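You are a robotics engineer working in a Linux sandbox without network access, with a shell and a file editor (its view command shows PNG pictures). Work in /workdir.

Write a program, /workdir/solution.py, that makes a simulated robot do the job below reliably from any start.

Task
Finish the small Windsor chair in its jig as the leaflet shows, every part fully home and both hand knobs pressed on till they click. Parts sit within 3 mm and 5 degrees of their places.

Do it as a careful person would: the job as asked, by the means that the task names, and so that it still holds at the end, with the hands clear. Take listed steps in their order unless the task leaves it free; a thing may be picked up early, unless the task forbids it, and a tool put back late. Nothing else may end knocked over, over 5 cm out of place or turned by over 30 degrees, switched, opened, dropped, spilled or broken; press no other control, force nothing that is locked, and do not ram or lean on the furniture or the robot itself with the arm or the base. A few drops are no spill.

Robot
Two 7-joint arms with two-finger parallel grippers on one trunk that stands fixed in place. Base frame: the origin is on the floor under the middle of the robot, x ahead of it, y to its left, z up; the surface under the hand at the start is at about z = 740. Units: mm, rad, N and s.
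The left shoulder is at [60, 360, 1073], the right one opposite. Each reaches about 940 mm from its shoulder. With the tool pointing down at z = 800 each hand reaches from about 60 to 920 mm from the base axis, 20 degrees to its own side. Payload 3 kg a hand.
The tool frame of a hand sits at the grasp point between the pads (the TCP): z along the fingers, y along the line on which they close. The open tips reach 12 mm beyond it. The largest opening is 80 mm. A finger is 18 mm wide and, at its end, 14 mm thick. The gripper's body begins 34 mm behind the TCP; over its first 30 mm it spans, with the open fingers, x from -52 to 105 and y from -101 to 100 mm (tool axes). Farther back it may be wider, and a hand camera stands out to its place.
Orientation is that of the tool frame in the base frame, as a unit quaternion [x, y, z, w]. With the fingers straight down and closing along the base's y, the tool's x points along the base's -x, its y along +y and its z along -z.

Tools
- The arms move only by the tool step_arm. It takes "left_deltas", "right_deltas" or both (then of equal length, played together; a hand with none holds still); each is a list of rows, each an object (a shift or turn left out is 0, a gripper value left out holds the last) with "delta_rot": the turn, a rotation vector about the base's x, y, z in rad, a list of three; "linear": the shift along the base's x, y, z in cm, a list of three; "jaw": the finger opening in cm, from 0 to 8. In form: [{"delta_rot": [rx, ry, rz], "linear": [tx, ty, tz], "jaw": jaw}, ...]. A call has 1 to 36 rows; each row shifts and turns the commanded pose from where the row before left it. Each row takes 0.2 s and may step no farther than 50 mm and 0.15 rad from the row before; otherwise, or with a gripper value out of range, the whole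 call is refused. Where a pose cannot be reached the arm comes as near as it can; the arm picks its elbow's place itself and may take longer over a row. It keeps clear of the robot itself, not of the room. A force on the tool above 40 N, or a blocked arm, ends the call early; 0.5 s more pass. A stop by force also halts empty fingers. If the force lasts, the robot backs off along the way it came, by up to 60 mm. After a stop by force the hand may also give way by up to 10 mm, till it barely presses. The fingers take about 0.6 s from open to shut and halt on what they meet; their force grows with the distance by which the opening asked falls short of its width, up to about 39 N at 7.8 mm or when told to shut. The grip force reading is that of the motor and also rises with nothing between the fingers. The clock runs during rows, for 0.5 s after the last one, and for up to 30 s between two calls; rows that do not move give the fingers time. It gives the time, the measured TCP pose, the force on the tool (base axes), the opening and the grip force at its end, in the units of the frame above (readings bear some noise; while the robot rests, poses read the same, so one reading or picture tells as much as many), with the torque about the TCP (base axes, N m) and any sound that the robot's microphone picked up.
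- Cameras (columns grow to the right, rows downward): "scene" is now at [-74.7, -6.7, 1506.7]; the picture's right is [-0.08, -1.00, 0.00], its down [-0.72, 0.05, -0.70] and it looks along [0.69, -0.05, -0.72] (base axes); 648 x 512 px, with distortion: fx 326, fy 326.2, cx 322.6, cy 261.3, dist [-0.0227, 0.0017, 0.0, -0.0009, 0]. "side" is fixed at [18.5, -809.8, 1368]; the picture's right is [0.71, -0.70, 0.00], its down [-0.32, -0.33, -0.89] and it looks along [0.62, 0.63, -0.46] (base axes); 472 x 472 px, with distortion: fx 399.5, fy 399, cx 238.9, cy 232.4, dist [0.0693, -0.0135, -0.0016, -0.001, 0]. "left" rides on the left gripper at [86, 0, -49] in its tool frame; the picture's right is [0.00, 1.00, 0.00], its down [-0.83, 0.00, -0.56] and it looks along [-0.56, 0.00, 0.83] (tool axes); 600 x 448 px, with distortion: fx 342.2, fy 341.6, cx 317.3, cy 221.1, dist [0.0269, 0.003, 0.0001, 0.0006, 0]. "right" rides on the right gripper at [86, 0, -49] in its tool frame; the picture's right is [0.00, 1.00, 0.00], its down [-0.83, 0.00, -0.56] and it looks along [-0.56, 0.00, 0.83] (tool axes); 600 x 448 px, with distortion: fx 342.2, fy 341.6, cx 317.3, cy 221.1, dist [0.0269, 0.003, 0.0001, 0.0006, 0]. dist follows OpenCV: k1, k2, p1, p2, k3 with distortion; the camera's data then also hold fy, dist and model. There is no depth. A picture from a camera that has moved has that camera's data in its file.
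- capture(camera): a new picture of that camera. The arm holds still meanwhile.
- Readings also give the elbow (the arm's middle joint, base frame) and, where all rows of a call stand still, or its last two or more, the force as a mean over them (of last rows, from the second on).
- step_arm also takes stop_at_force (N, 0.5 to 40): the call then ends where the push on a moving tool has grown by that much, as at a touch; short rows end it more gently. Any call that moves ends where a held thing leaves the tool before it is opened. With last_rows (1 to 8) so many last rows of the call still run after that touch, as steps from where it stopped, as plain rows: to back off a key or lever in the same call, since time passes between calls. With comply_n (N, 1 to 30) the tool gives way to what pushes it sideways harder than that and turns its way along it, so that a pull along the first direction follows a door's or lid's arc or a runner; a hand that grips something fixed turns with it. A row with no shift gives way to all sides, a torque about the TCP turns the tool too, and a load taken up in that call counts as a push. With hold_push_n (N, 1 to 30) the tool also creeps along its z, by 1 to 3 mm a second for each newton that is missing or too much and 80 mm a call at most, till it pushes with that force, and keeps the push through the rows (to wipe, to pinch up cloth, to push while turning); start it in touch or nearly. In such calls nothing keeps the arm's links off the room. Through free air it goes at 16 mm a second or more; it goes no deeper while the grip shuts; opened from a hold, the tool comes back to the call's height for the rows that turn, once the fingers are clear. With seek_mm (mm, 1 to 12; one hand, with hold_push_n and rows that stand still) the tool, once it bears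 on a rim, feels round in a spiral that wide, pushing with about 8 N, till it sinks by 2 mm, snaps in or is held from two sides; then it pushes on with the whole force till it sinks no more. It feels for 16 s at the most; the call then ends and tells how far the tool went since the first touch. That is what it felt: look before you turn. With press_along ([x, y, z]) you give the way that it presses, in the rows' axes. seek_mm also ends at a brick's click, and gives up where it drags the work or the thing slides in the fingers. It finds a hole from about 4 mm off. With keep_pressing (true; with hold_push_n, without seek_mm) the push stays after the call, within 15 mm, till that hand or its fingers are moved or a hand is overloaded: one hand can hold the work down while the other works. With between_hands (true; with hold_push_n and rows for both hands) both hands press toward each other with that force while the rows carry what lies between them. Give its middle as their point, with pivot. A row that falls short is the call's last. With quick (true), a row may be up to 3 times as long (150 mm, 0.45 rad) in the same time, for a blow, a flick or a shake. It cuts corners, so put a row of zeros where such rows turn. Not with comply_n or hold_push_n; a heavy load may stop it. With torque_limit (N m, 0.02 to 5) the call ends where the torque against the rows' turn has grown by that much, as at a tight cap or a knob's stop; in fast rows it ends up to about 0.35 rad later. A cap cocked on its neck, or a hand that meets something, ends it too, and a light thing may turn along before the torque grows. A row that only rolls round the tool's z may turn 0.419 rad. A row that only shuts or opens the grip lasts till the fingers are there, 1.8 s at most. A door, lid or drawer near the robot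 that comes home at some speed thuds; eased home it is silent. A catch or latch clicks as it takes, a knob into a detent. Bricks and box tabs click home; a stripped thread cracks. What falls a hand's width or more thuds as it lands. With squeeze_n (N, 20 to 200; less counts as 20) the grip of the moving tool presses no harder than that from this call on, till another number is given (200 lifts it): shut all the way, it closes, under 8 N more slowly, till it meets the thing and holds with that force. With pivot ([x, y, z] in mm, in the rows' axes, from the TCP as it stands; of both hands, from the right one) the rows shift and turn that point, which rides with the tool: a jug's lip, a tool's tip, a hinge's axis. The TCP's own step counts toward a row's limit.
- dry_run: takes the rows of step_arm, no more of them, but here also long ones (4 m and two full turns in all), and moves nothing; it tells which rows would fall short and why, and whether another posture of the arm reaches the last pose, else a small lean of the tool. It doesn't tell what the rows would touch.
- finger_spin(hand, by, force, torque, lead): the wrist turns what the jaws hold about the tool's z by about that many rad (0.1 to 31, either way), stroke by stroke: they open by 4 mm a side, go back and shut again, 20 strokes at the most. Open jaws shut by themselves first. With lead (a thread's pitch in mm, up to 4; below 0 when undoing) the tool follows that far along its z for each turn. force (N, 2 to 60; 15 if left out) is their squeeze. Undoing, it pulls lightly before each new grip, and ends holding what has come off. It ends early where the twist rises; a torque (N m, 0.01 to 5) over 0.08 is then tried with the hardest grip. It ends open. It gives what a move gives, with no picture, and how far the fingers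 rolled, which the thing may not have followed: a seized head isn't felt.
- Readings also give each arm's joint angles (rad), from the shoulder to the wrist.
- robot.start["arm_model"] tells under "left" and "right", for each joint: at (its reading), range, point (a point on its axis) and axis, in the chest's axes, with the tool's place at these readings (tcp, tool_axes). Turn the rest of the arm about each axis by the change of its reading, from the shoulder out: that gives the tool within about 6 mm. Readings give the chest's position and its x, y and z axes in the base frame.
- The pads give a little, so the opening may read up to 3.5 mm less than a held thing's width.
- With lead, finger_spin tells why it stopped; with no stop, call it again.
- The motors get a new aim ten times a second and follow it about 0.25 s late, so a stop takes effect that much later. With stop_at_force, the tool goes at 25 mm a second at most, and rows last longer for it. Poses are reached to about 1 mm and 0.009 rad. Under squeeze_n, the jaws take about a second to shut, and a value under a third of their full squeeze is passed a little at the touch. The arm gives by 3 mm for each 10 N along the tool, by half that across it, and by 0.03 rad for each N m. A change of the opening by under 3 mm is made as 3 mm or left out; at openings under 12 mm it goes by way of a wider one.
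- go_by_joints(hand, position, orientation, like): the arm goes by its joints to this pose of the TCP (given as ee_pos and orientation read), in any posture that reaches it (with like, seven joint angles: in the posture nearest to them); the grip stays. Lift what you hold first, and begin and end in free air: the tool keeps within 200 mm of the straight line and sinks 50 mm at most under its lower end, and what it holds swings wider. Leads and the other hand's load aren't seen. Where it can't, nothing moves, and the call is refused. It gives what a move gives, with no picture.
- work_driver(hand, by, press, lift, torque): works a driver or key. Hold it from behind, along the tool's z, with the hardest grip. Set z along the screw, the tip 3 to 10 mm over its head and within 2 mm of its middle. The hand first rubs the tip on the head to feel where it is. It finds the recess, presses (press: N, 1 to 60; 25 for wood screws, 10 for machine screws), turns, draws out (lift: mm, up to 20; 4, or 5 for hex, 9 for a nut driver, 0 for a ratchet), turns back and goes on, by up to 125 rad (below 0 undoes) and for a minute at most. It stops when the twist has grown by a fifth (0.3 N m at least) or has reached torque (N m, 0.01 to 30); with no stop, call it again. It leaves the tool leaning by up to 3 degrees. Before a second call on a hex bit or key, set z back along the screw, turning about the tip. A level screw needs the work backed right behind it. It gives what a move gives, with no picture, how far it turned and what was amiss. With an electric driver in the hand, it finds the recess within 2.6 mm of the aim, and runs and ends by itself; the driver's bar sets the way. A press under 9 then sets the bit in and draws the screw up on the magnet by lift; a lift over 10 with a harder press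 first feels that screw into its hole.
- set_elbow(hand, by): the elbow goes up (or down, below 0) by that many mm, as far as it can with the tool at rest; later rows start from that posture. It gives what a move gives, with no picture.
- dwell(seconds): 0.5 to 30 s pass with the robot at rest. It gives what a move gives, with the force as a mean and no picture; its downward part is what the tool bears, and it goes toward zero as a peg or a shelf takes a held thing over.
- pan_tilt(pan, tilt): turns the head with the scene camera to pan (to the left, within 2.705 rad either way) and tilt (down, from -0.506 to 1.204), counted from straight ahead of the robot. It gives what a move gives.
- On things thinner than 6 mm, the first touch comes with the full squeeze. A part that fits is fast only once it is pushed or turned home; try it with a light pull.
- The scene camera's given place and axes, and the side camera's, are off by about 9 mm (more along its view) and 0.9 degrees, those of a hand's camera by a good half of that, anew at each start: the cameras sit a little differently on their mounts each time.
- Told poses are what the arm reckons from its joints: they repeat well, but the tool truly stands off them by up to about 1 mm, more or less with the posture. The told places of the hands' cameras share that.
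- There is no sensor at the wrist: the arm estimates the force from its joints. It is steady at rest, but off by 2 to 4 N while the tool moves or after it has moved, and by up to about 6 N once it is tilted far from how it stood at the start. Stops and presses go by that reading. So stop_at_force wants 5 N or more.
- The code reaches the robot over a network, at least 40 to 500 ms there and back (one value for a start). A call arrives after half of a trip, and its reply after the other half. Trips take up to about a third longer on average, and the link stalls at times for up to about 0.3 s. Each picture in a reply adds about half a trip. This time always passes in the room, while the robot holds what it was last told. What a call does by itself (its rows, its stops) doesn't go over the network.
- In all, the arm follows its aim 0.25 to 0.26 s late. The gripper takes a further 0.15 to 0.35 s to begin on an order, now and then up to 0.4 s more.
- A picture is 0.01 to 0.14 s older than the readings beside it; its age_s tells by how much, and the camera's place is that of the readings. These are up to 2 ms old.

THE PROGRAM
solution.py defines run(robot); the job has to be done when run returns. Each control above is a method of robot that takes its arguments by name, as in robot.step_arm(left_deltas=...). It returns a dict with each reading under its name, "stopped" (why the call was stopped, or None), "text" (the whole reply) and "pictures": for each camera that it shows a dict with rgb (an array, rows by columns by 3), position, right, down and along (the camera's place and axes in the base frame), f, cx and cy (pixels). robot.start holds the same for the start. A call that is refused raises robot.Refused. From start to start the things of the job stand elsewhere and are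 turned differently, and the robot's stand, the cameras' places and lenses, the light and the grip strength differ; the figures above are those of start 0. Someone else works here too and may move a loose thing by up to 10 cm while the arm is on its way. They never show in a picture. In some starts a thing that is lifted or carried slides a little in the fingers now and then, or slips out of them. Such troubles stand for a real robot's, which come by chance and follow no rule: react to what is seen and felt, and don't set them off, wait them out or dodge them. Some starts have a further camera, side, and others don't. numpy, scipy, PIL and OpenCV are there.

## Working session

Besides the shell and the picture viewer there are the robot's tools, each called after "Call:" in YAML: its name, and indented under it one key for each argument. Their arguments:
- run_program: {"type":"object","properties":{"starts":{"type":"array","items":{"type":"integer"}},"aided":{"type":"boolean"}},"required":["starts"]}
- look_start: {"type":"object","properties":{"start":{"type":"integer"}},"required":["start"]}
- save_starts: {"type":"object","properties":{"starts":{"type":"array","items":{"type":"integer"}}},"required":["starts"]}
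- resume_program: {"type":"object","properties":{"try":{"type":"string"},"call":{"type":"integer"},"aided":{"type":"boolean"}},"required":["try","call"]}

Start 0 reads:
t: 0.0
left_ee_pos: [520.2, 217.8, 1105.9]
left_orientation: [0.0, 1.0, -0.001, 0.0]
left_contact_force: [0.0, 0.0, 0.0]
left_wrist_torque: [0.0, 0.0, 0.0]
left_opening: 80.1
left_gripper_force: 0.0
left_joint angles: [0.183, -0.225, 0.11, 2.229, 0.028, 1.136, 0.279]
left_elbow: [68.0, 349.0, 1399.1]
right_ee_pos: [665.1, -179.4, 1127.9]
right_orientation: [0.0, 1.0, 0.0, 0.0]
right_contact_force: [0.0, 0.0, 0.0]
right_wrist_torque: [0.0, 0.0, 0.0]
right_opening: 80.1
right_gripper_force: 0.1
right_joint angles: [0.22, 0.229, 0.08, 1.625, -0.019, 1.288, 0.302]
right_elbow: [206.0, -320.9, 1362.0]
chest position: [0.1, -0.1, 1073.1]
chest axes: [[1.0, -0.0002, 0.0], [0.0002, 1.0, 0.0], [0.0, 0.0, 1.0]]
head pan, tilt: [-0.075, 0.799]
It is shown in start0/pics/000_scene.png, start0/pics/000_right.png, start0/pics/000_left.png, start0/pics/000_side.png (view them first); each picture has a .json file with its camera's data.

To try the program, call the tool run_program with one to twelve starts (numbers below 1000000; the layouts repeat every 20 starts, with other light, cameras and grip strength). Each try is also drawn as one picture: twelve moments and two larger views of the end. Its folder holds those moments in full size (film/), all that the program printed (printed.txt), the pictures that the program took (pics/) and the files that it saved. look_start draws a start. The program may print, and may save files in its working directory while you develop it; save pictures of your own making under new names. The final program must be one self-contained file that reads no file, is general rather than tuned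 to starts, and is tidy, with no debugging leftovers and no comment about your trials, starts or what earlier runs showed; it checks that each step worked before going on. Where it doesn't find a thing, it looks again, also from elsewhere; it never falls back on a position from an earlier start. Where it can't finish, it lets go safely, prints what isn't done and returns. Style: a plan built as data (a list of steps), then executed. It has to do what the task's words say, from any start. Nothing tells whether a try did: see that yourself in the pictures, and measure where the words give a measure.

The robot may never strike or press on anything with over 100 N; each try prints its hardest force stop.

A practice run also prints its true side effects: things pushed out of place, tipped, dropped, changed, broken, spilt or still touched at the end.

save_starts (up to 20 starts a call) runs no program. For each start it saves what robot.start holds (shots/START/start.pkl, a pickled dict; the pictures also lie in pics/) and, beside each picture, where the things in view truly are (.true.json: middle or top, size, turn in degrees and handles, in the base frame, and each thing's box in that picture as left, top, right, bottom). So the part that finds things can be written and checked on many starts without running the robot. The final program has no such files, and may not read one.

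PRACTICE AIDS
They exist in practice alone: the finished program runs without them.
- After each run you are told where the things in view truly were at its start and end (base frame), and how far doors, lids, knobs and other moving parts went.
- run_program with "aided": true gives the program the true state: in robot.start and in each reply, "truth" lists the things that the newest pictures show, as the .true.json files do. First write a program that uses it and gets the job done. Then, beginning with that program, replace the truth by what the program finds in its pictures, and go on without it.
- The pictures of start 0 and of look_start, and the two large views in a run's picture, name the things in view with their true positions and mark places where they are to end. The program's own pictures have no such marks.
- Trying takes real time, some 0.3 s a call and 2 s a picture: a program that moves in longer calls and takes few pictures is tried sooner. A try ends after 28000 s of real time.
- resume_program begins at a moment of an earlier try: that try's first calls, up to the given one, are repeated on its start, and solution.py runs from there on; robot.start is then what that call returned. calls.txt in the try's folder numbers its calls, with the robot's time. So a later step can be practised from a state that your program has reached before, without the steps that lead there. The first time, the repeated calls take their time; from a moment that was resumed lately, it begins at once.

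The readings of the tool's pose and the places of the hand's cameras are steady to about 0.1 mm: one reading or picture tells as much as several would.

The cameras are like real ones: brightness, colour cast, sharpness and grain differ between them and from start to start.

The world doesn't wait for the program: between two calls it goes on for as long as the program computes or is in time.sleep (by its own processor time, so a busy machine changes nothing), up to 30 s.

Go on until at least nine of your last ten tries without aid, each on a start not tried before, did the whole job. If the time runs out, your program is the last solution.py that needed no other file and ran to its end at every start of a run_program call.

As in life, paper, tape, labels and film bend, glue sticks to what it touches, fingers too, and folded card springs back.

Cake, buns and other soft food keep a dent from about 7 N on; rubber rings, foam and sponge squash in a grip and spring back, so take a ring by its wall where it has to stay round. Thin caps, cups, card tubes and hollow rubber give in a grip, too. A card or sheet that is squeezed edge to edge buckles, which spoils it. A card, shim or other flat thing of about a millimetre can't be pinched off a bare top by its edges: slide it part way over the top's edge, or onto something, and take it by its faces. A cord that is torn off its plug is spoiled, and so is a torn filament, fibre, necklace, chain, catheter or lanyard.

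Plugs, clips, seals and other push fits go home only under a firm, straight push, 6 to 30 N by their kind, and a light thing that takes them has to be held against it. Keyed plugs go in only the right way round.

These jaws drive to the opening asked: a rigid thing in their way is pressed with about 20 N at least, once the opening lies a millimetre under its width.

```bash
cd /workdir; ls -laR . | head -50; for f in start0/pics/*.json; do echo $f; cat $f; echo; done; nproc; free -g; python3 -c "import cv2, scipy, numpy; print(cv2.__version__, scipy.__version__, numpy.__version__)"; python3 --version; pip list 2>/dev/null
```

```text
.:
total 16
drwxr-xr-x  4 agent agent 4096 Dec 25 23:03 .
drwxr-xr-x 22 root  root  4096 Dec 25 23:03 ..
drwxr-xr-x  2 agent agent 4096 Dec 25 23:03 pics
drwxr-xr-x  3 agent agent 4096 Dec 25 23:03 start0

./pics:
total 8
drwxr-xr-x 2 agent agent 4096 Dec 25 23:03 .
drwxr-xr-x 4 agent agent 4096 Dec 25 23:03 ..

./start0:
total 12
drwxr-xr-x 3 agent agent 4096 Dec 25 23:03 .
drwxr-xr-x 4 agent agent 4096 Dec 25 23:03 ..
drwxr-xr-x 2 agent agent 4096 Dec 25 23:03 pics

./start0/pics:
total 1564
drwxr-xr-x 2 agent agent   4096 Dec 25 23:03 .
drwxr-xr-x 3 agent agent   4096 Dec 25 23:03 ..
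-rw-r--r-- 1 agent agent    265 Jan  1  1970 000_left.json
-rw-r--r-- 1 agent agent 406289 Jan  1  1970 000_left.png
-rw-r--r-- 1 agent agent    268 Jan  1  1970 000_right.json
-rw-r--r-- 1 agent agent 318021 Jan  1  1970 000_right.png
-rw-r--r-- 1 agent agent    272 Jan  1  1970 000_scene.json
-rw-r--r-- 1 agent agent 457556 Jan  1  1970 000_scene.png
-rw-r--r-- 1 agent agent    272 Jan  1  1970 000_side.json
-rw-r--r-- 1 agent agent 385529 Jan  1  1970 000_side.png
start0/pics/000_left.json
{"position": [434.1, 217.6, 1155.0], "right": [0.001, 1.0, -0.0015], "down": [0.8264, -0.0, 0.563], "along": [0.563, -0.0018, -0.8264], "f": 342.2, "cx": 317.3, "cy": 221.1, "fy": 341.6, "dist": [0.0269, 0.003, 0.0001, 0.0006, 0], "model": "radial", "age_s": 0.045}
start0/pics/000_right.json
{"position": [578.3, -179.0, 1176.2], "right": [0.0021, 1.0, 0.0], "down": [0.8264, -0.0017, 0.5631], "along": [0.5631, -0.0012, -0.8264], "f": 342.2, "cx": 317.3, "cy": 221.1, "fy": 341.6, "dist": [0.0269, 0.003, 0.0001, 0.0006, 0], "model": "radial", "age_s": 0.041}
start0/pics/000_scene.json
{"position": [-74.7, -6.7, 1506.7], "right": [-0.0754, -0.9972, 0.0], "down": [-0.7153, 0.0541, -0.6967], "along": [0.6947, -0.0525, -0.7174], "f": 326.0, "cx": 322.6, "cy": 261.3, "fy": 326.2, "dist": [-0.0227, 0.0017, 0.0, -0.0009, 0], "model": "radial", "age_s": 0.023}
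start0/pics/000_side.json
{"position": [18.5, -809.8, 1368.0], "right": [0.7134, -0.7007, 0.0], "down": [-0.3211, -0.327, -0.8888], "along": [0.6228, 0.6341, -0.4583], "f": 399.5, "cx": 238.9, "cy": 232.4, "fy": 399.0, "dist": [0.0693, -0.0135, -0.0016, -0.001, 0], "model": "radial", "age_s": 0.1}
2
               total        used        free      shared  buff/cache   available
Mem:               3           0           3           0           0           3
Swap:              0           0           0
4.12.0 1.16.1 2.3.5
Python 3.13.15
```

View /workdir/start0/pics/000_scene.png

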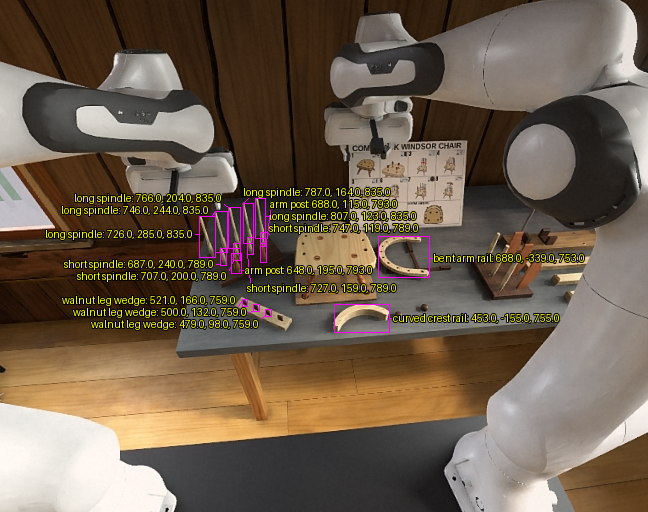

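View /workdir/start0/pics/000_right.png

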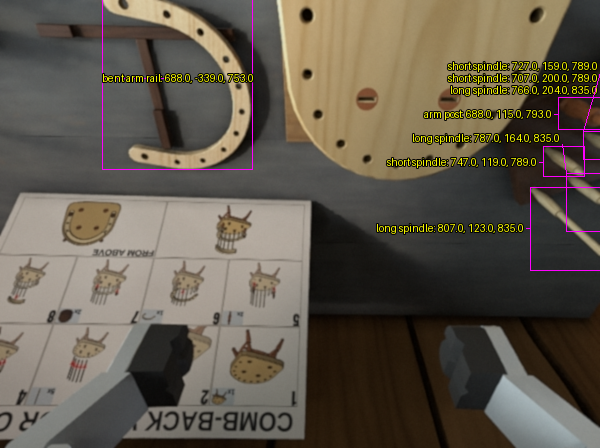

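View /workdir/start0/pics/000_left.png

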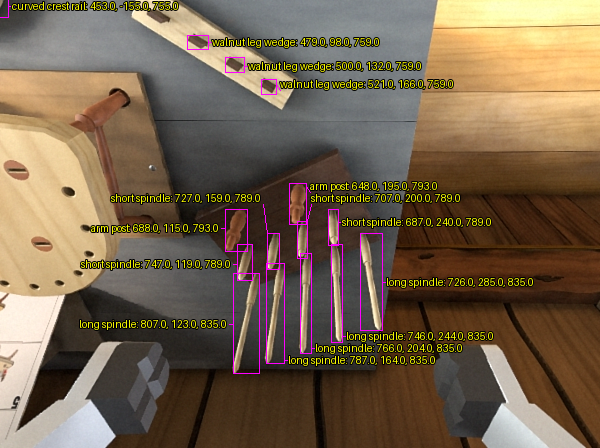

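View /workdir/start0/pics/000_side.png

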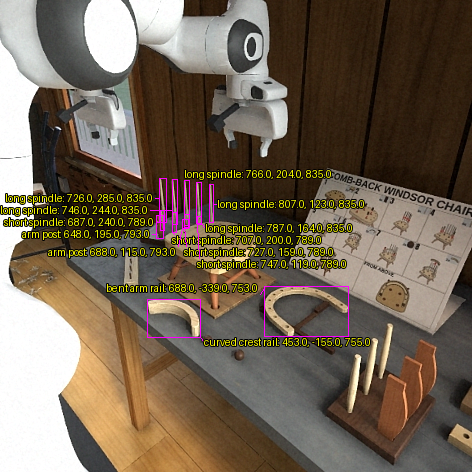

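Call:
save_starts:
  starts: [0,1,2,3,4,5,6,7,8,9,10,11,12,13,14,15,16,17,18,19]

```text
shots/0: start.pkl, pics/000_scene.true.json, pics/000_right.true.json, pics/000_left.true.json, pics/000_side.true.json
shots/1: start.pkl, pics/000_scene.true.json, pics/000_right.true.json, pics/000_left.true.json, pics/000_side.true.json
shots/2: start.pkl, pics/000_scene.true.json, pics/000_right.true.json, pics/000_left.true.json, pics/000_side.true.json
shots/3: start.pkl, pics/000_scene.true.json, pics/000_right.true.json, pics/000_left.true.json, pics/000_side.true.json
shots/4: start.pkl, pics/000_scene.true.json, pics/000_right.true.json, pics/000_left.true.json, pics/000_side.true.json
shots/5: start.pkl, pics/000_scene.true.json, pics/000_right.true.json, pics/000_left.true.json, pics/000_side.true.json
shots/6: start.pkl, pics/000_scene.true.json, pics/000_right.true.json, pics/000_left.true.json, pics/000_side.true.json
shots/7: start.pkl, pics/000_scene.true.json, pics/000_right.true.json, pics/000_left.true.json, pics/000_side.true.json
shots/8: start.pkl, pics/000_scene.true.json, pics/000_right.true.json, pics/000_left.true.json, pics/000_side.true.json
shots/9: start.pkl, pics/000_scene.true.json, pics/000_right.true.json, pics/000_left.true.json, pics/000_side.true.json
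shots/10: start.pkl, pics/000_scene.true.json, pics/000_right.true.json, pics/000_left.true.json, pics/000_side.true.json
shots/11: start.pkl, pics/000_scene.true.json, pics/000_right.true.json, pics/000_left.true.json, pics/000_side.true.json
shots/12: start.pkl, pics/000_scene.true.json, pics/000_right.true.json, pics/000_left.true.json, pics/000_side.true.json
shots/13: start.pkl, pics/000_scene.true.json, pics/000_right.true.json, pics/000_left.true.json, pics/000_side.true.json
shots/14: start.pkl, pics/000_scene.true.json, pics/000_right.true.json, pics/000_left.true.json, pics/000_side.true.json
shots/15: start.pkl, pics/000_scene.true.json, pics/000_right.true.json, pics/000_left.true.json, pics/000_side.true.json
shots/16: start.pkl, pics/000_scene.true.json, pics/000_right.true.json, pics/000_left.true.json, pics/000_side.true.json
shots/17: start.pkl, pics/000_scene.true.json, pics/000_right.true.json, pics/000_left.true.json, pics/000_side.true.json
shots/18: start.pkl, pics/000_scene.true.json, pics/000_right.true.json, pics/000_left.true.json, pics/000_side.true.json
shots/19: start.pkl, pics/000_scene.true.json, pics/000_right.true.json, pics/000_left.true.json, pics/000_side.true.json
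```

Call:
look_start:
  start: 1

```text
t: 0.0
left_ee_pos: [574.2, 282.5, 1133.1]
left_orientation: [0.0, 1.0, 0.0, 0.0]
left_contact_force: [0.0, 0.0, 0.0]
left_wrist_torque: [0.0, 0.0, 0.0]
left_opening: 79.9
left_gripper_force: 0.0
left_joint angles: [0.094, -0.122, 0.054, 2.049, 0.007, 1.215, 0.143]
left_elbow: [103.0, 351.9, 1396.9]
right_ee_pos: [612.1, -189.6, 1089.3]
right_orientation: [0.0, 1.0, 0.0, 0.0]
right_contact_force: [0.0, 0.0, 0.0]
right_wrist_torque: [0.0, 0.0, 0.0]
right_opening: 79.9
right_gripper_force: 0.2
right_joint angles: [0.215, 0.077, 0.087, 1.925, -0.007, 1.14, 0.305]
right_elbow: [162.1, -329.9, 1382.1]
chest position: [0.1, 0.0, 1072.8]
chest axes: [[1.0, -0.0002, 0.0], [0.0002, 1.0, 0.0], [0.0, 0.0, 1.0]]
head pan, tilt: [-0.278, 0.838]
pictures: runs/002_start1/pics/000_scene.png, runs/002_start1/pics/000_right.png, runs/002_start1/pics/000_left.png, runs/002_start1/pics/000_side.png
```

```bash
cd /workdir; ls shots/0 shots/0/pics; cat shots/0/pics/000_scene.true.json; echo; python3 -c "
import pickle
s=pickle.load(open('shots/0/start.pkl','rb'))
for k,v in s.items():
    if k=='pictures':
        for c,p in v.items(): print(c,{a:(b if a!='rgb' else b.shape) for a,b in p.items()})
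    else: print(k,repr(v))
"
```

```text
shots/0:
pics
start.pkl

shots/0/pics:
000_left.json
000_left.png
000_left.true.json
000_right.json
000_right.png
000_right.true.json
000_scene.json
000_scene.png
000_scene.true.json
000_side.json
000_side.png
000_side.true.json
{"time_s": 0.0, "things": [{"name": "long spindle", "centre": [726.0, 285.0, 835.0], "size": [12.0, 12.0, 178.0], "yaw": -64.0, "tilt": 0, "foot_top_z": [746.0, 924.0], "box": [199, 216, 215, 257]}, {"name": "long spindle", "centre": [746.0, 244.0, 835.0], "size": [12.0, 12.0, 178.0], "yaw": -64.0, "tilt": 0, "foot_top_z": [746.0, 924.0], "box": [215, 211, 227, 252]}, {"name": "long spindle", "centre": [766.0, 204.0, 835.0], "size": [12.0, 12.0, 178.0], "yaw": -64.0, "tilt": 0, "foot_top_z": [746.0, 924.0], "box": [228, 207, 240, 248]}, {"name": "long spindle", "centre": [787.0, 164.0, 835.0], "size": [12.0, 12.0, 178.0], "yaw": -64.0, "tilt": 0, "foot_top_z": [746.0, 924.0], "box": [243, 203, 253, 243]}, {"name": "long spindle", "centre": [807.0, 123.0, 835.0], "size": [12.0, 12.0, 178.0], "yaw": -64.0, "tilt": 0, "foot_top_z": [746.0, 924.0], "box": [255, 198, 265, 238]}, {"name": "short spindle", "centre": [687.0, 240.0, 789.0], "size": [12.0, 12.0, 86.0], "yaw": -64.0, "tilt": 0, "foot_top_z": [746.0, 831.0], "box": [220, 248, 226, 265]}, {"name": "short spindle", "centre": [707.0, 200.0, 789.0], "size": [12.0, 12.0, 86.0], "yaw": -64.0, "tilt": 0, "foot_top_z": [746.0, 831.0], "box": [233, 243, 240, 260]}, {"name": "short spindle", "centre": [727.0, 159.0, 789.0], "size": [12.0, 12.0, 86.0], "yaw": -64.0, "tilt": 0, "foot_top_z": [746.0, 831.0], "box": [247, 237, 253, 254]}, {"name": "short spindle", "centre": [747.0, 119.0, 789.0], "size": [12.0, 12.0, 86.0], "yaw": -64.0, "tilt": 0, "foot_top_z": [746.0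, 831.0], "box": [260, 232, 265, 246]}, {"name": "arm post", "centre": [648.0, 195.0, 793.0], "size": [18.0, 18.0, 95.0], "yaw": -64.0, "tilt": 0, "foot_top_z": [746.0, 841.0], "box": [231, 253, 241, 273]}, {"name": "arm post", "centre": [688.0, 115.0, 793.0], "size": [18.0, 18.0, 95.0], "yaw": -64.0, "tilt": 0, "foot_top_z": [746.0, 841.0], "box": [260, 243, 266, 262]}, {"name": "bent arm rail", "centre": [688.0, -339.0, 753.0], "size": [197.0, 155.0, 12.0], "yaw": -11.0, "tilt": 4, "foot_top_z": [739.0, 768.0], "box": [378, 236, 429, 277]}, {"name": "curved crest rail", "centre": [453.0, -155.0, 755.0], "size": [160.0, 54.0, 30.0], "yaw": -80.0, "tilt": 0, "foot_top_z": [740.0, 770.0], "box": [334, 304, 389, 332]}, {"name": "walnut leg wedge", "centre": [521.0, 166.0, 759.0], "size": [14.0, 5.0, 29.0], "yaw": -122.0, "tilt": 0, "foot_top_z": [745.0, 774.0], "box": [242, 299, 247, 306]}, {"name": "walnut leg wedge", "centre": [500.0, 132.0, 759.0], "size": [14.0, 5.0, 29.0], "yaw": -122.0, "tilt": 0, "foot_top_z": [745.0, 774.0], "box": [253, 304, 259, 311]}, {"name": "walnut leg wedge", "centre": [479.0, 98.0, 759.0], "size": [14.0, 5.0, 29.0], "yaw": -122.0, "tilt": 0, "foot_top_z": [745.0, 774.0], "box": [265, 309, 271, 316]}]}
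stopped None
text 't: 0.0\nleft_ee_pos: [520.2, 217.8, 1105.9]\nleft_orientation: [0.0, 1.0, -0.001, 0.0]\nleft_contact_force: [0.0, 0.0, 0.0]\nleft_wrist_torque: [0.0, 0.0, 0.0]\nleft_opening: 80.1\nleft_gripper_force: 0.0\nleft_joint angles: [0.183, -0.225, 0.11, 2.229, 0.028, 1.136, 0.279]\nleft_elbow: [68.0, 349.0, 1399.1]\nright_ee_pos: [665.1, -179.4, 1127.9]\nright_orientation: [0.0, 1.0, 0.0, 0.0]\nright_contact_force: [0.0, 0.0, 0.0]\nright_wrist_torque: [0.0, 0.0, 0.0]\nright_opening: 80.1\nright_gripper_force: 0.1\nright_joint angles: [0.22, 0.229, 0.08, 1.625, -0.019, 1.288, 0.302]\nright_elbow: [206.0, -320.9, 1362.0]\nchest position: [0.1, -0.1, 1073.1]\nchest axes: [[1.0, -0.0002, 0.0], [0.0002, 1.0, 0.0], [0.0, 0.0, 1.0]]\nhead pan, tilt: [-0.075, 0.799]'
t 0.0
left_ee_pos [520.2, 217.8, 1105.9]
left_orientation [0.0, 1.0, -0.001, 0.0]
left_contact_force [0.0, 0.0, 0.0]
left_wrist_torque [0.0, 0.0, 0.0]
left_opening 80.1
left_gripper_force 0.0
left_joint angles [0.183, -0.225, 0.11, 2.229, 0.028, 1.136, 0.279]
left_elbow [68.0, 349.0, 1399.1]
right_ee_pos [665.1, -179.4, 1127.9]
right_orientation [0.0, 1.0, 0.0, 0.0]
right_contact_force [0.0, 0.0, 0.0]
right_wrist_torque [0.0, 0.0, 0.0]
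right_opening 80.1
right_gripper_force 0.1
right_joint angles [0.22, 0.229, 0.08, 1.625, -0.019, 1.288, 0.302]
right_elbow [206.0, -320.9, 1362.0]
chest position [0.1, -0.1, 1073.1]
chest axes [[1.0, -0.0002, 0.0], [0.0002, 1.0, 0.0], [0.0, 0.0, 1.0]]
head pan, tilt [-0.075, 0.799]
scene {'position': array([ -74.7,   -6.7, 1506.7]), 'right': array([-0.0754, -0.9972,  0.    ]), 'down': array([-0.7153,  0.0541, -0.6967]), 'along': array([ 0.6947, -0.0525, -0.7174]), 'f': 326.0, 'cx': 322.6, 'cy': 261.3, 'fy': 326.2, 'dist': array([-0.0227,  0.0017,  0.    , -0.0009,  0.    ]), 'model': 'radial', 'age_s': 0.023, 'rgb': (512, 648, 3)}
right {'position': array([ 578.3, -179. , 1176.2]), 'right': array([0.0021, 1.    , 0.    ]), 'down': array([ 0.8264, -0.0017,  0.5631]), 'along': array([ 0.5631, -0.0012, -0.8264]), 'f': 342.2, 'cx': 317.3, 'cy': 221.1, 'fy': 341.6, 'dist': array([0.0269, 0.003 , 0.0001, 0.0006, 0.    ]), 'model': 'radial', 'age_s': 0.041, 'rgb': (448, 600, 3)}
left {'position': array([ 434.1,  217.6, 1155. ]), 'right': array([ 0.001 ,  1.    , -0.0015]), 'down': array([ 0.8264, -0.    ,  0.563 ]), 'along': array([ 0.563 , -0.0018, -0.8264]), 'f': 342.2, 'cx': 317.3, 'cy': 221.1, 'fy': 341.6, 'dist': array([0.0269, 0.003 , 0.0001, 0.0006, 0.    ]), 'model': 'radial', 'age_s': 0.045, 'rgb': (448, 600, 3)}
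side {'position': array([  18.5, -809.8, 1368. ]), 'right': array([ 0.7134, -0.7007,  0.    ]), 'down': array([-0.3211, -0.327 , -0.8888]), 'along': array([ 0.6228,  0.6341, -0.4583]), 'f': 399.5, 'cx': 238.9, 'cy': 232.4, 'fy': 399.0, 'dist': array([ 0.0693, -0.0135, -0.0016, -0.001 ,  0.    ]), 'model': 'radial', 'age_s': 0.1, 'rgb': (472, 472, 3)}
arm_model {'left': {'at': [0.18274, -0.22462, 0.10943, 2.22809, 0.02758, 1.13621, 0.27855], 'range': [[-2.86234, 2.86234], [-1.72788, 1.72788], [-2.86234, 2.86234], [0.10472, 3.03687], [-2.86234, 2.86234], [-0.57596, 3.12414], [-3.64774, 2.07694]], 'point': [[60.0, 360.0, 0.0], [60.0, 360.0, 0.0], [-9.2, 372.8, 308.1], [67.7, 349.4, 326.3], [435.5, 242.1, 239.8], [435.5, 242.1, 239.8], [520.2, 217.9, 132.9]], 'axis': [[0.0, 0.0, -1.0], [0.1817, 0.9834, 0.0], [0.2191, -0.0405, -0.9749], [0.2852, 0.9581, 0.0243], [-0.8725, 0.2491, 0.4203], [0.2742, 0.9617, -0.0007], [-0.0006, 0.0009, 1.0]], 'slides': [False, False, False, False, False, False, False], 'tcp': [520.3, 217.8, 32.9], 'tool_axes': [[-1.0, -0.0008, -0.0006], [-0.0008, 1.0, -0.0009], [0.0006, -0.0009, -1.0]]}, 'right': {'at': [0.21956, 0.22794, 0.07959, 1.62508, -0.01868, 1.28858, 0.30247], 'range': [[-2.86234, 2.86234], [-1.72788, 1.72788], [-2.86234, 2.86234], [0.10472, 3.03687], [-2.86234, 2.86234], [-0.57596, 3.12414], [-3.64774, 2.07694]], 'point': [[60.0, -360.0, 0.0], [60.0, -360.0, 0.0], [129.7, -344.4, 307.8], [206.5, -320.6, 289.2], [581.0, -205.4, 261.8], [581.0, -205.4, 261.8], [665.0, -179.2, 154.9]], 'axis': [[0.0, 0.0, 1.0], [-0.2178, 0.976, 0.0], [0.2206, 0.0492, 0.9741], [-0.2927, 0.956, 0.018], [0.9171, 0.286, -0.2778], [-0.2977, 0.9547, -0.0001], [0.0007, 0.0002, -1.0]], 'slides': [False, False, False, False, False, False, False], 'tcp': [665.1, -179.2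, 54.9], 'tool_axes': [[-1.0, 0.0002, -0.0007], [0.0002, 1.0, 0.0002], [0.0007, 0.0002, -1.0]]}}
```

View /workdir/runs/002_start1/pics/000_scene.png

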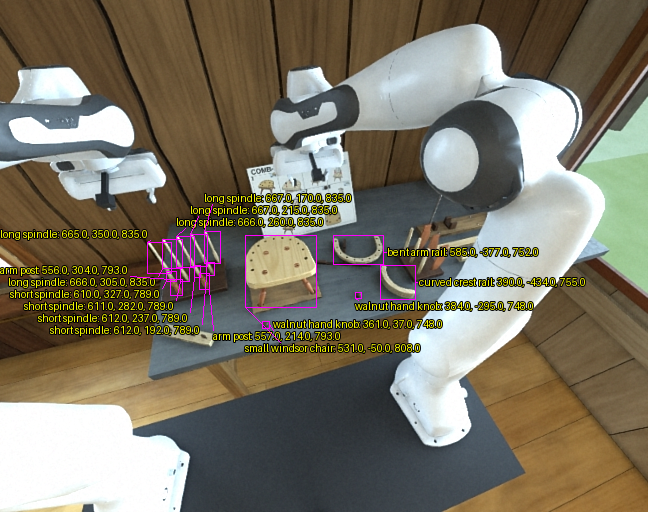

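```bash
cd /workdir; cat > tr.py <<'E'
import json,glob,sys
def truth(s):
    T={}
    for f in glob.glob(f'shots/{s}/pics/*.true.json'):
        for t in json.load(open(f))['things']:
            T[(t['name'],tuple(t['centre']))]=t
    return T
if __name__=='__main__':
  for s in range(20):
    T=truth(s)
    print('---',s)
    names={}
    for (n,c),t in T.items(): names.setdefault(n,[]).append(t)
    for n,l in sorted(names.items()):
        ex={k:v for k,v in l[0].items() if k not in('name','centre','box','yaw')}
        print(' ',n,len(l),[ (tuple(int(x) for x in t['centre'][:2]),int(t.get('yaw',0))) for t in l][:(5 if s<2 else 2)], ex if s<3 or 'chair' in n else '')
E
python3 tr.py
```

```text
--- 0
  arm post 2 [((648, 195), -64), ((688, 115), -64)] {'size': [18.0, 18.0, 95.0], 'tilt': 0, 'foot_top_z': [746.0, 841.0]}
  bent arm rail 1 [((688, -339), -11)] {'size': [197.0, 155.0, 12.0], 'tilt': 4, 'foot_top_z': [739.0, 768.0]}
  curved crest rail 1 [((453, -155), -80)] {'size': [160.0, 54.0, 30.0], 'tilt': 0, 'foot_top_z': [740.0, 770.0]}
  long spindle 5 [((726, 285), -64), ((746, 244), -64), ((766, 204), -64), ((787, 164), -64), ((807, 123), -64)] {'size': [12.0, 12.0, 178.0], 'tilt': 0, 'foot_top_z': [746.0, 924.0]}
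  short spindle 4 [((687, 240), -64), ((707, 200), -64), ((727, 159), -64), ((747, 119), -64)] {'size': [12.0, 12.0, 86.0], 'tilt': 0, 'foot_top_z': [746.0, 831.0]}
  walnut leg wedge 3 [((521, 166), -122), ((500, 132), -122), ((479, 98), -122)] {'size': [14.0, 5.0, 29.0], 'tilt': 0, 'foot_top_z': [745.0, 774.0]}
--- 1
  arm post 2 [((556, 304), -89), ((557, 214), -89)] {'size': [18.0, 18.0, 95.0], 'tilt': 0, 'foot_top_z': [746.0, 841.0]}
  bent arm rail 1 [((585, -377), 79)] {'size': [197.0, 155.0, 12.0], 'tilt': 5, 'foot_top_z': [740.0, 765.0]}
  curved crest rail 1 [((390, -434), 19)] {'size': [160.0, 54.0, 30.0], 'tilt': 0, 'foot_top_z': [740.0, 770.0]}
  long spindle 5 [((665, 350), -89), ((666, 305), -89), ((666, 260), -89), ((667, 215), -89), ((667, 170), -89)] {'size': [12.0, 12.0, 178.0], 'tilt': 0, 'foot_top_z': [746.0, 924.0]}
  short spindle 4 [((610, 327), -89), ((611, 282), -89), ((612, 237), -89), ((612, 192), -89)] {'size': [12.0, 12.0, 86.0], 'tilt': 0, 'foot_top_z': [746.0, 831.0]}
  small windsor chair 1 [((531, -50), -90)] {'size': [226.0, 208.0, 135.0], 'tilt': 0, 'foot_top_z': [740.0, 875.0]}
  walnut hand knob 2 [((384, -295), 27), ((361, 37), -110)] {'size': [21.0, 21.0, 17.0], 'tilt': 0, 'foot_top_z': [740.0, 757.0]}
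--- 2
  arm post 2 [((519, 249), -78), ((538, 161), -78)] {'size': [18.0, 18.0, 95.0], 'tilt': 0, 'foot_top_z': [746.0, 841.0]}
  bent arm rail 1 [((645, -367), -88)] {'size': [197.0, 155.0, 12.0], 'tilt': 0, 'foot_top_z': [752.0, 764.0]}
  curved crest rail 1 [((462, -278), 37)] {'size': [160.0, 54.0, 30.0], 'tilt': 0, 'foot_top_z': [740.0, 770.0]}
  long spindle 5 [((618, 315), -78), ((627, 271), -78)] {'size': [12.0, 12.0, 178.0], 'tilt': 0, 'foot_top_z': [746.0, 924.0]}
  short spindle 4 [((569, 282), -78), ((578, 238), -78)] {'size': [12.0, 12.0, 86.0], 'tilt': 0, 'foot_top_z': [746.0, 831.0]}
  walnut leg wedge 3 [((424, 174), -103), ((416, 135), -103)] {'size': [14.0, 5.0, 29.0], 'tilt': 0, 'foot_top_z': [745.0, 774.0]}
--- 3
  arm post 2 [((514, 386), -104), ((493, 298), -104)] 
  bent arm rail 1 [((580, -308), 1)] 
  curved crest rail 1 [((388, -166), -97)] 
  long spindle 5 [((631, 404), -104), ((621, 360), -104)] 
  short spindle 4 [((573, 395), -104), ((562, 351), -104)] 
  walnut leg wedge 3 [((355, 427), -76), ((365, 389), -76)] 
--- 4
  arm post 2 [((641, 205), -88), ((644, 115), -88)] 
  bent arm rail 1 [((749, -403), 92)] 
  curved crest rail 1 [((522, -421), 30)] 
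  long spindle 5 [((750, 253), -88), ((751, 208), -88)] 
  short spindle 4 [((696, 229), -88), ((697, 184), -88)] 
  walnut leg wedge 3 [((539, 115), -102), ((531, 76), -102)] 
--- 5
  arm post 2 [((519, 183), -112), ((486, 100), -112)] 
  bent arm rail 1 [((547, -473), -90)] 
  curved crest rail 1 [((386, -453), -114)] 
  long spindle 5 [((638, 184), -112), ((621, 142), -112)] 
  short spindle 4 [((579, 184), -112), ((562, 142), -112)] 
  walnut leg wedge 3 [((336, 229), -80), ((343, 190), -80)] 
--- 6
  arm post 2 [((689, 191), -115), ((651, 110), -115)] 
  bent arm rail 1 [((764, -442), 7)] 
  curved crest rail 1 [((551, -445), -79)] 
  long spindle 5 [((807, 186), -115), ((789, 145), -115)] 
  short spindle 4 [((748, 189), -115), ((729, 148), -115)] 
  walnut leg wedge 3 [((532, 200), -100), ((526, 160), -100)] 
--- 7
  arm post 2 [((634, 344), -66), ((671, 262), -66)] 
  bent arm rail 1 [((604, -256), -83)] 
  curved crest rail 1 [((441, -39), 127)] 
  long spindle 5 [((715, 430), -66), ((734, 389), -66)] 
  short spindle 4 [((674, 387), -66), ((693, 346), -66)] 
  walnut leg wedge 3 [((499, 359), -109), ((486, 322), -109)] 
--- 8
  arm post 2 [((455, 336), -83), ((467, 247), -83)] 
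  bent arm rail 1 [((613, -265), 95)] 
  curved crest rail 1 [((391, -397), 3)] 
  long spindle 5 [((558, 395), -83), ((564, 351), -83)] 
  short spindle 4 [((507, 366), -83), ((513, 321), -83)] 
  walnut leg wedge 3 [((352, 324), -93), ((350, 284), -93)] 
--- 9
  arm post 2 [((531, 299), -88), ((534, 209), -88)] 
  bent arm rail 1 [((646, -298), -86)] 
  curved crest rail 1 [((484, -372), -93)] 
  long spindle 5 [((640, 347), -88), ((641, 302), -88)] 
  short spindle 4 [((586, 323), -88), ((587, 278), -88)] 
  walnut leg wedge 3 [((449, 308), -106), ((438, 269), -106)] 
--- 10
  arm post 2 [((569, 225), -99), ((556, 136), -99)] 
  bent arm rail 1 [((605, -422), -171)] 
  curved crest rail 1 [((441, -397), -92)] 
  long spindle 5 [((685, 253), -99), ((678, 209), -99)] 
  short spindle 4 [((627, 239), -99), ((620, 195), -99)] 
  walnut leg wedge 3 [((426, 281), -127), ((401, 249), -127)] 
--- 11
  arm post 2 [((624, 211), -92), ((621, 122), -92)] 
  bent arm rail 1 [((694, -383), 60)] 
  curved crest rail 1 [((464, -330), -93)] 
  long spindle 5 [((735, 253), -92), ((734, 208), -92)] 
  short spindle 4 [((679, 232), -92), ((678, 187), -92)] 
  walnut leg wedge 3 [((498, 271), -88), ((499, 231), -88)] 
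--- 12
  arm post 2 [((499, 188), -93), ((494, 98), -93)] 
  bent arm rail 1 [((609, -470), 88)] 
  curved crest rail 1 [((411, -515), 146)] 
  long spindle 5 [((611, 227), -93), ((609, 182), -93)] 
  short spindle 4 [((555, 208), -93), ((553, 163), -93)] 
  walnut leg wedge 3 [((389, 130), -85), ((392, 90), -85)] 
--- 13
  arm post 2 [((547, 239), -104), ((525, 152), -104)] 
  bent arm rail 1 [((621, -368), -88)] 
  curved crest rail 1 [((435, -495), -165)] 
  long spindle 5 [((664, 256), -104), ((653, 212), -104)] 
  short spindle 4 [((605, 247), -104), ((594, 204), -104)] 
  walnut leg wedge 3 [((417, 284), -93), ((415, 244), -93)] 
--- 14
  arm post 2 [((435, 274), -88), ((438, 184), -88)] 
  bent arm rail 1 [((592, -384), 173)] 
  curved crest rail 1 [((421, -296), -74)] 
  long spindle 5 [((543, 323), -88), ((545, 278), -88)] 
  short spindle 4 [((489, 298), -88), ((491, 253), -88)] 
  walnut leg wedge 3 [((338, 286), -73), ((349, 247), -73)] 
--- 15
  arm post 2 [((415, 350), -68), ((448, 267), -68)] 
  bent arm rail 1 [((534, -245), -93)] 
  curved crest rail 1 [((334, -166), -62)] 
  long spindle 5 [((500, 433), -68), ((517, 391), -68)] 
  short spindle 4 [((457, 392), -68), ((474, 350), -68)] 
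  walnut leg wedge 3 [((306, 420), -88), ((307, 380), -88)] 
--- 16
  arm post 2 [((484, 260), -75), ((508, 173), -75)] 
  bent arm rail 1 [((655, -363), -128)] 
  curved crest rail 1 [((485, -330), -90)] 
  long spindle 5 [((579, 332), -75), ((591, 289), -75)] 
  short spindle 4 [((532, 296), -75), ((543, 253), -75)] 
  walnut leg wedge 3 [((408, 322), -90), ((408, 282), -90)] 
--- 17
  arm post 2 [((677, 356), -89), ((680, 266), -89)] 
  bent arm rail 1 [((790, -284), 40)] 
  curved crest rail 1 [((509, -249), -91)] 
  long spindle 5 [((786, 404), -89), ((787, 359), -89)] 
  short spindle 4 [((732, 380), -89), ((733, 335), -89)] 
  walnut leg wedge 3 [((609, 350), -109), ((596, 312), -109)] 
--- 18
  arm post 2 [((488, 330), -114), ((451, 248), -114)] 
  bent arm rail 1 [((557, -279), -95)] 
  curved crest rail 1 [((348, -169), -92)] 
  long spindle 5 [((606, 326), -114), ((588, 285), -114)] 
  short spindle 4 [((547, 328), -114), ((529, 287), -114)] 
  walnut leg wedge 3 [((359, 298), -99), ((353, 259), -99)] 
--- 19
  arm post 2 [((524, 238), -101), ((506, 150), -101)] 
  bent arm rail 1 [((533, -424), -75)] 
  curved crest rail 1 [((360, -305), -93)] 
  long spindle 5 [((640, 261), -101), ((631, 217), -101)] 
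  short spindle 4 [((582, 250), -101), ((573, 206), -101)] 
  walnut leg wedge 3 [((388, 260), -96), ((383, 220), -96)] 
```

```bash
cd /workdir; mkdir -p v; python3 -c "
import pickle,numpy as np,cv2
ims=[]
for s in range(20):
    p=pickle.load(open(f'shots/{s}/start.pkl','rb'))['pictures']
    print(s,{k:(v['rgb'].shape,v['f']) for k,v in p.items()})
    im=p['scene']['rgb'][130:380,120:560]
    ims.append(cv2.resize(im,(440,250)))
g=np.vstack([np.hstack(ims[i:i+4]) for i in range(0,20,4)])
cv2.imwrite('v/all.png',g[:,:,::-1])
"
```

```text
0 {'scene': ((512, 648, 3), 326.0), 'right': ((448, 600, 3), 342.2), 'left': ((448, 600, 3), 342.2), 'side': ((472, 472, 3), 399.5)}
1 {'scene': ((512, 648, 3), 262.3), 'right': ((448, 600, 3), 342.2), 'left': ((448, 600, 3), 342.2), 'side': ((472, 472, 3), 415.8)}
2 {'scene': ((512, 648, 3), 320.8), 'right': ((448, 600, 3), 342.2), 'left': ((448, 600, 3), 342.2), 'side': ((472, 472, 3), 575.8)}
3 {'scene': ((512, 648, 3), 332.4), 'right': ((448, 600, 3), 342.2), 'left': ((448, 600, 3), 342.2), 'side': ((472, 472, 3), 582.3)}
4 {'scene': ((512, 648, 3), 304.8), 'right': ((448, 600, 3), 342.2), 'left': ((448, 600, 3), 342.2), 'side': ((472, 472, 3), 546.0)}
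5 {'scene': ((512, 648, 3), 330.6), 'right': ((448, 600, 3), 342.2), 'left': ((448, 600, 3), 342.2), 'side': ((472, 472, 3), 630.7)}
6 {'scene': ((512, 648, 3), 326.5), 'right': ((448, 600, 3), 342.2), 'left': ((448, 600, 3), 342.2), 'side': ((472, 472, 3), 586.3)}
7 {'scene': ((512, 648, 3), 263.2), 'right': ((448, 600, 3), 342.2), 'left': ((448, 600, 3), 342.2), 'side': ((472, 472, 3), 551.8)}
8 {'scene': ((512, 648, 3), 322.1), 'right': ((448, 600, 3), 342.2), 'left': ((448, 600, 3), 342.2), 'side': ((472, 472, 3), 417.6)}
9 {'scene': ((512, 648, 3), 268.2), 'right': ((448, 600, 3), 342.2), 'left': ((448, 600, 3), 342.2), 'side': ((472, 472, 3), 392.8)}
10 {'scene': ((512, 648, 3), 292.8), 'right': ((448, 600, 3), 342.2), 'left': ((448, 600, 3), 342.2), 'side': ((472, 472, 3), 630.7)}
11 {'scene': ((512, 648, 3), 340.0), 'right': ((448, 600, 3), 342.2), 'left': ((448, 600, 3), 342.2), 'side': ((472, 472, 3), 491.2)}
12 {'scene': ((512, 648, 3), 317.0), 'right': ((448, 600, 3), 342.2), 'left': ((448, 600, 3), 342.2), 'side': ((472, 472, 3), 433.0)}
13 {'scene': ((512, 648, 3), 333.5), 'right': ((448, 600, 3), 342.2), 'left': ((448, 600, 3), 342.2), 'side': ((472, 472, 3), 473.7)}
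14 {'scene': ((512, 648, 3), 293.2), 'right': ((448, 600, 3), 342.2), 'left': ((448, 600, 3), 342.2), 'side': ((472, 472, 3), 554.0)}
15 {'scene': ((512, 648, 3), 290.3), 'right': ((448, 600, 3), 342.2), 'left': ((448, 600, 3), 342.2), 'side': ((472, 472, 3), 327.2)}
16 {'scene': ((512, 648, 3), 306.6), 'right': ((448, 600, 3), 342.2), 'left': ((448, 600, 3), 342.2), 'side': ((472, 472, 3), 470.2)}
17 {'scene': ((512, 648, 3), 286.0), 'right': ((448, 600, 3), 342.2), 'left': ((448, 600, 3), 342.2), 'side': ((472, 472, 3), 468.3)}
18 {'scene': ((512, 648, 3), 308.3), 'right': ((448, 600, 3), 342.2), 'left': ((448, 600, 3), 342.2), 'side': ((472, 472, 3), 570.4)}
19 {'scene': ((512, 648, 3), 317.9), 'right': ((448, 600, 3), 342.2), 'left': ((448, 600, 3), 342.2), 'side': ((472, 472, 3), 630.7)}
```

View /workdir/v/all.png

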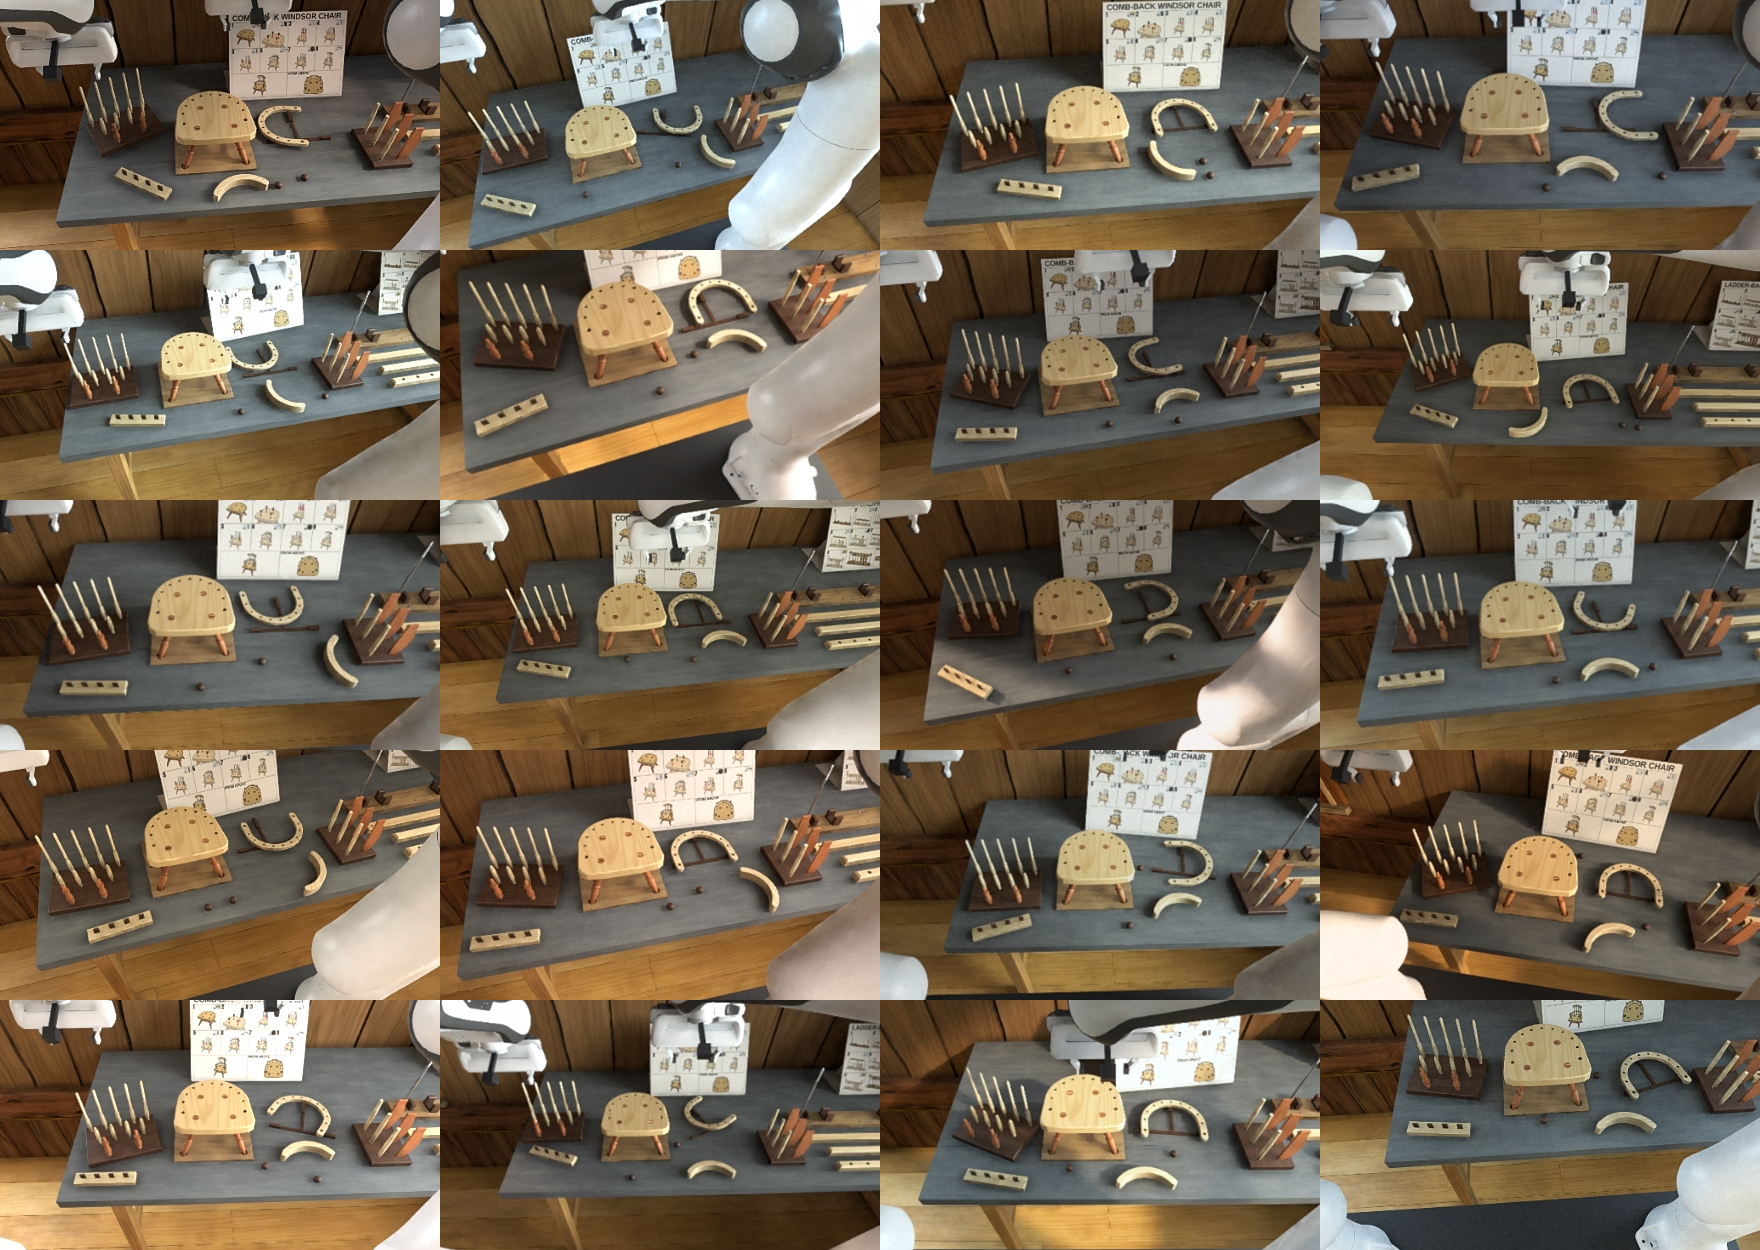

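```bash
cd /workdir; cat > base.py <<'E'
import numpy as np, cv2, pickle, time
from scipy.spatial.transform import Rotation as Rot

def unit(v):
    v=np.asarray(v,float); return v/np.linalg.norm(v)
CAM_P=np.array([86.,0,-49]); CAM_R=np.array([[0,1,0],[-0.8264,0,-0.5631],[-0.5631,0,0.8264]]).T
class Arm:
    def __init__(s,robot,side):
        s.r=robot; s.side=side; s.last=robot.start
        s.p=np.array(robot.start[side+'_ee_pos'],float); s.R=Rot.from_quat(robot.start[side+'_orientation']).as_matrix()
    def meas(s):
        return np.array(s.last[s.side+'_ee_pos'],float), Rot.from_quat(s.last[s.side+'_orientation']).as_matrix()
    def rows(s,p,R,step=45,rstep=0.14,jaw=None,n=1):
        rv=Rot.from_matrix(R@s.R.T).as_rotvec(); d=np.asarray(p,float)-s.p
        n=max(n,int(np.ceil(np.linalg.norm(d)/step)),int(np.ceil(np.linalg.norm(rv)/rstep)))
        row={'linear':list(d/n/10),'delta_rot':list(rv/n)}
        if jaw is not None: row['jaw']=jaw/10
        return [dict(row) for _ in range(n)]
    def move(s,p,R=None,step=45,rstep=0.14,jaw=None,n=1,**kw):
        R=s.R if R is None else R
        rows=s.rows(p,R,step,rstep,jaw,n)
        for i in range(0,len(rows),36):
            s.last=s.r.step_arm(**{s.side+'_deltas':rows[i:i+36]},**kw)
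            if s.last['stopped']: break
        s.p=np.array(p,float); s.R=R
        mp,mR=s.meas()
        e=np.linalg.norm(mp-s.p); er=np.linalg.norm(Rot.from_matrix(mR@R.T).as_rotvec())
        print(s.side,'move',np.round(p,1),'err',np.round(mp-s.p,1),round(er,3),'F',s.last[s.side+'_contact_force'],'open',s.last[s.side+'_opening'],s.last['stopped'], list(s.last.get('pictures',{})))
        if s.last['stopped'] or e>5: s.p,s.R=mp,mR
        return s.last
    def look_pose(s,eye,target,down):
        z=unit(np.asarray(target,float)-eye); y=unit(np.asarray(down,float)-z*np.dot(down,z)); x=np.cross(y,z)
        R=np.array([x,y,z]).T@CAM_R.T
        return np.asarray(eye,float)-R@CAM_P,R
    def snap(s,name=None):
        r=s.r.capture(camera=s.side); pic=r['pictures'][s.side]
        if name: pickle.dump({k:v for k,v in r.items()},open(name+'.pkl','wb'))
        return pic
def down(yaw):
    return Rot.from_euler('z',yaw,degrees=True).as_matrix()@np.diag([-1.,1,-1])
E
cat base.py > solution.py; cat >> solution.py <<'E'
def run(robot):
    import os
    print(os.getcwd())
    for t in robot.start.get('truth',[]): print(t)
    L=Arm(robot,'left'); R=Arm(robot,'right')
    r=R.move([600,-300,1050]); print(r['text']); print(r.keys())
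    for i,(eye,tg) in enumerate([([600,-280,1000],[880,-280,860]),([700,-200,990],[880,-200,900]),([700,-340,990],[880,-340,900]),([690,-280,930],[860,-280,800])]):
        p,M=R.look_pose(np.array(eye,float),tg,[0,0,1])
        R.move(p,M); R.snap('leaf%d'%i)
E
```

```text
(no output)
```

View /workdir/shots/2/pics/000_right.png

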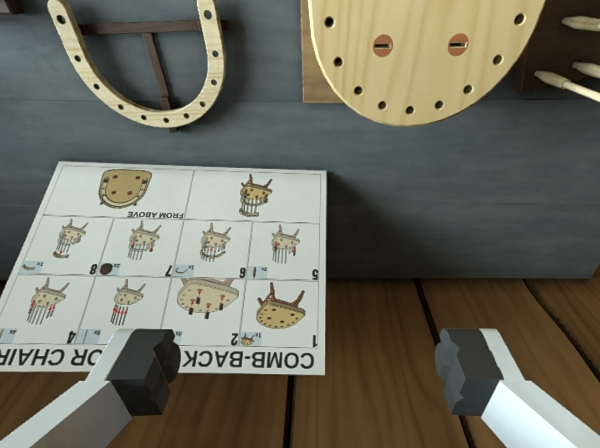

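```bash
cd /workdir; python3 -c "
import pickle,numpy as np,cv2
p=pickle.load(open('shots/2/start.pkl','rb'))['pictures']['scene']
def ray(p,u,v):
    return p['along']+p['right']*(u-p['cx'])/p['f']+p['down']*(v-p['cy'])/p['fy']
for u,v in [(223+120,92+130),(340+120,92+130)]:
    d=ray(p,u,v); print(p['position']+d*(740-p['position'][2])/d[2])
"
```

```text
[ 791.55921464 -134.02782049  740.        ]
[ 764.95487213 -553.47701208  740.        ]
```

```bash
cd /workdir; cat base.py > solution.py; cat >> solution.py <<'E'
def run(robot):
    import os
    print(os.getcwd())
    for t in robot.start.get('truth',[]): print(t)
    L=Arm(robot,'left'); R=Arm(robot,'right')
    r=R.move([600,-300,1080]); print(r['text']); print(r.keys())
    for i,(eye,tg) in enumerate([([580,-330,1050],[830,-340,870]),([665,-240,1030],[850,-240,910]),([655,-430,1030],[840,-440,910]),([640,-430,970],[810,-440,830]),([650,-260,990],[820,-240,830])]):
        p,M=R.look_pose(np.array(eye,float),tg,[0,0,1])
        R.move(p,M); R.snap('leaf%d'%i)
E
```

```text
(no output)
```

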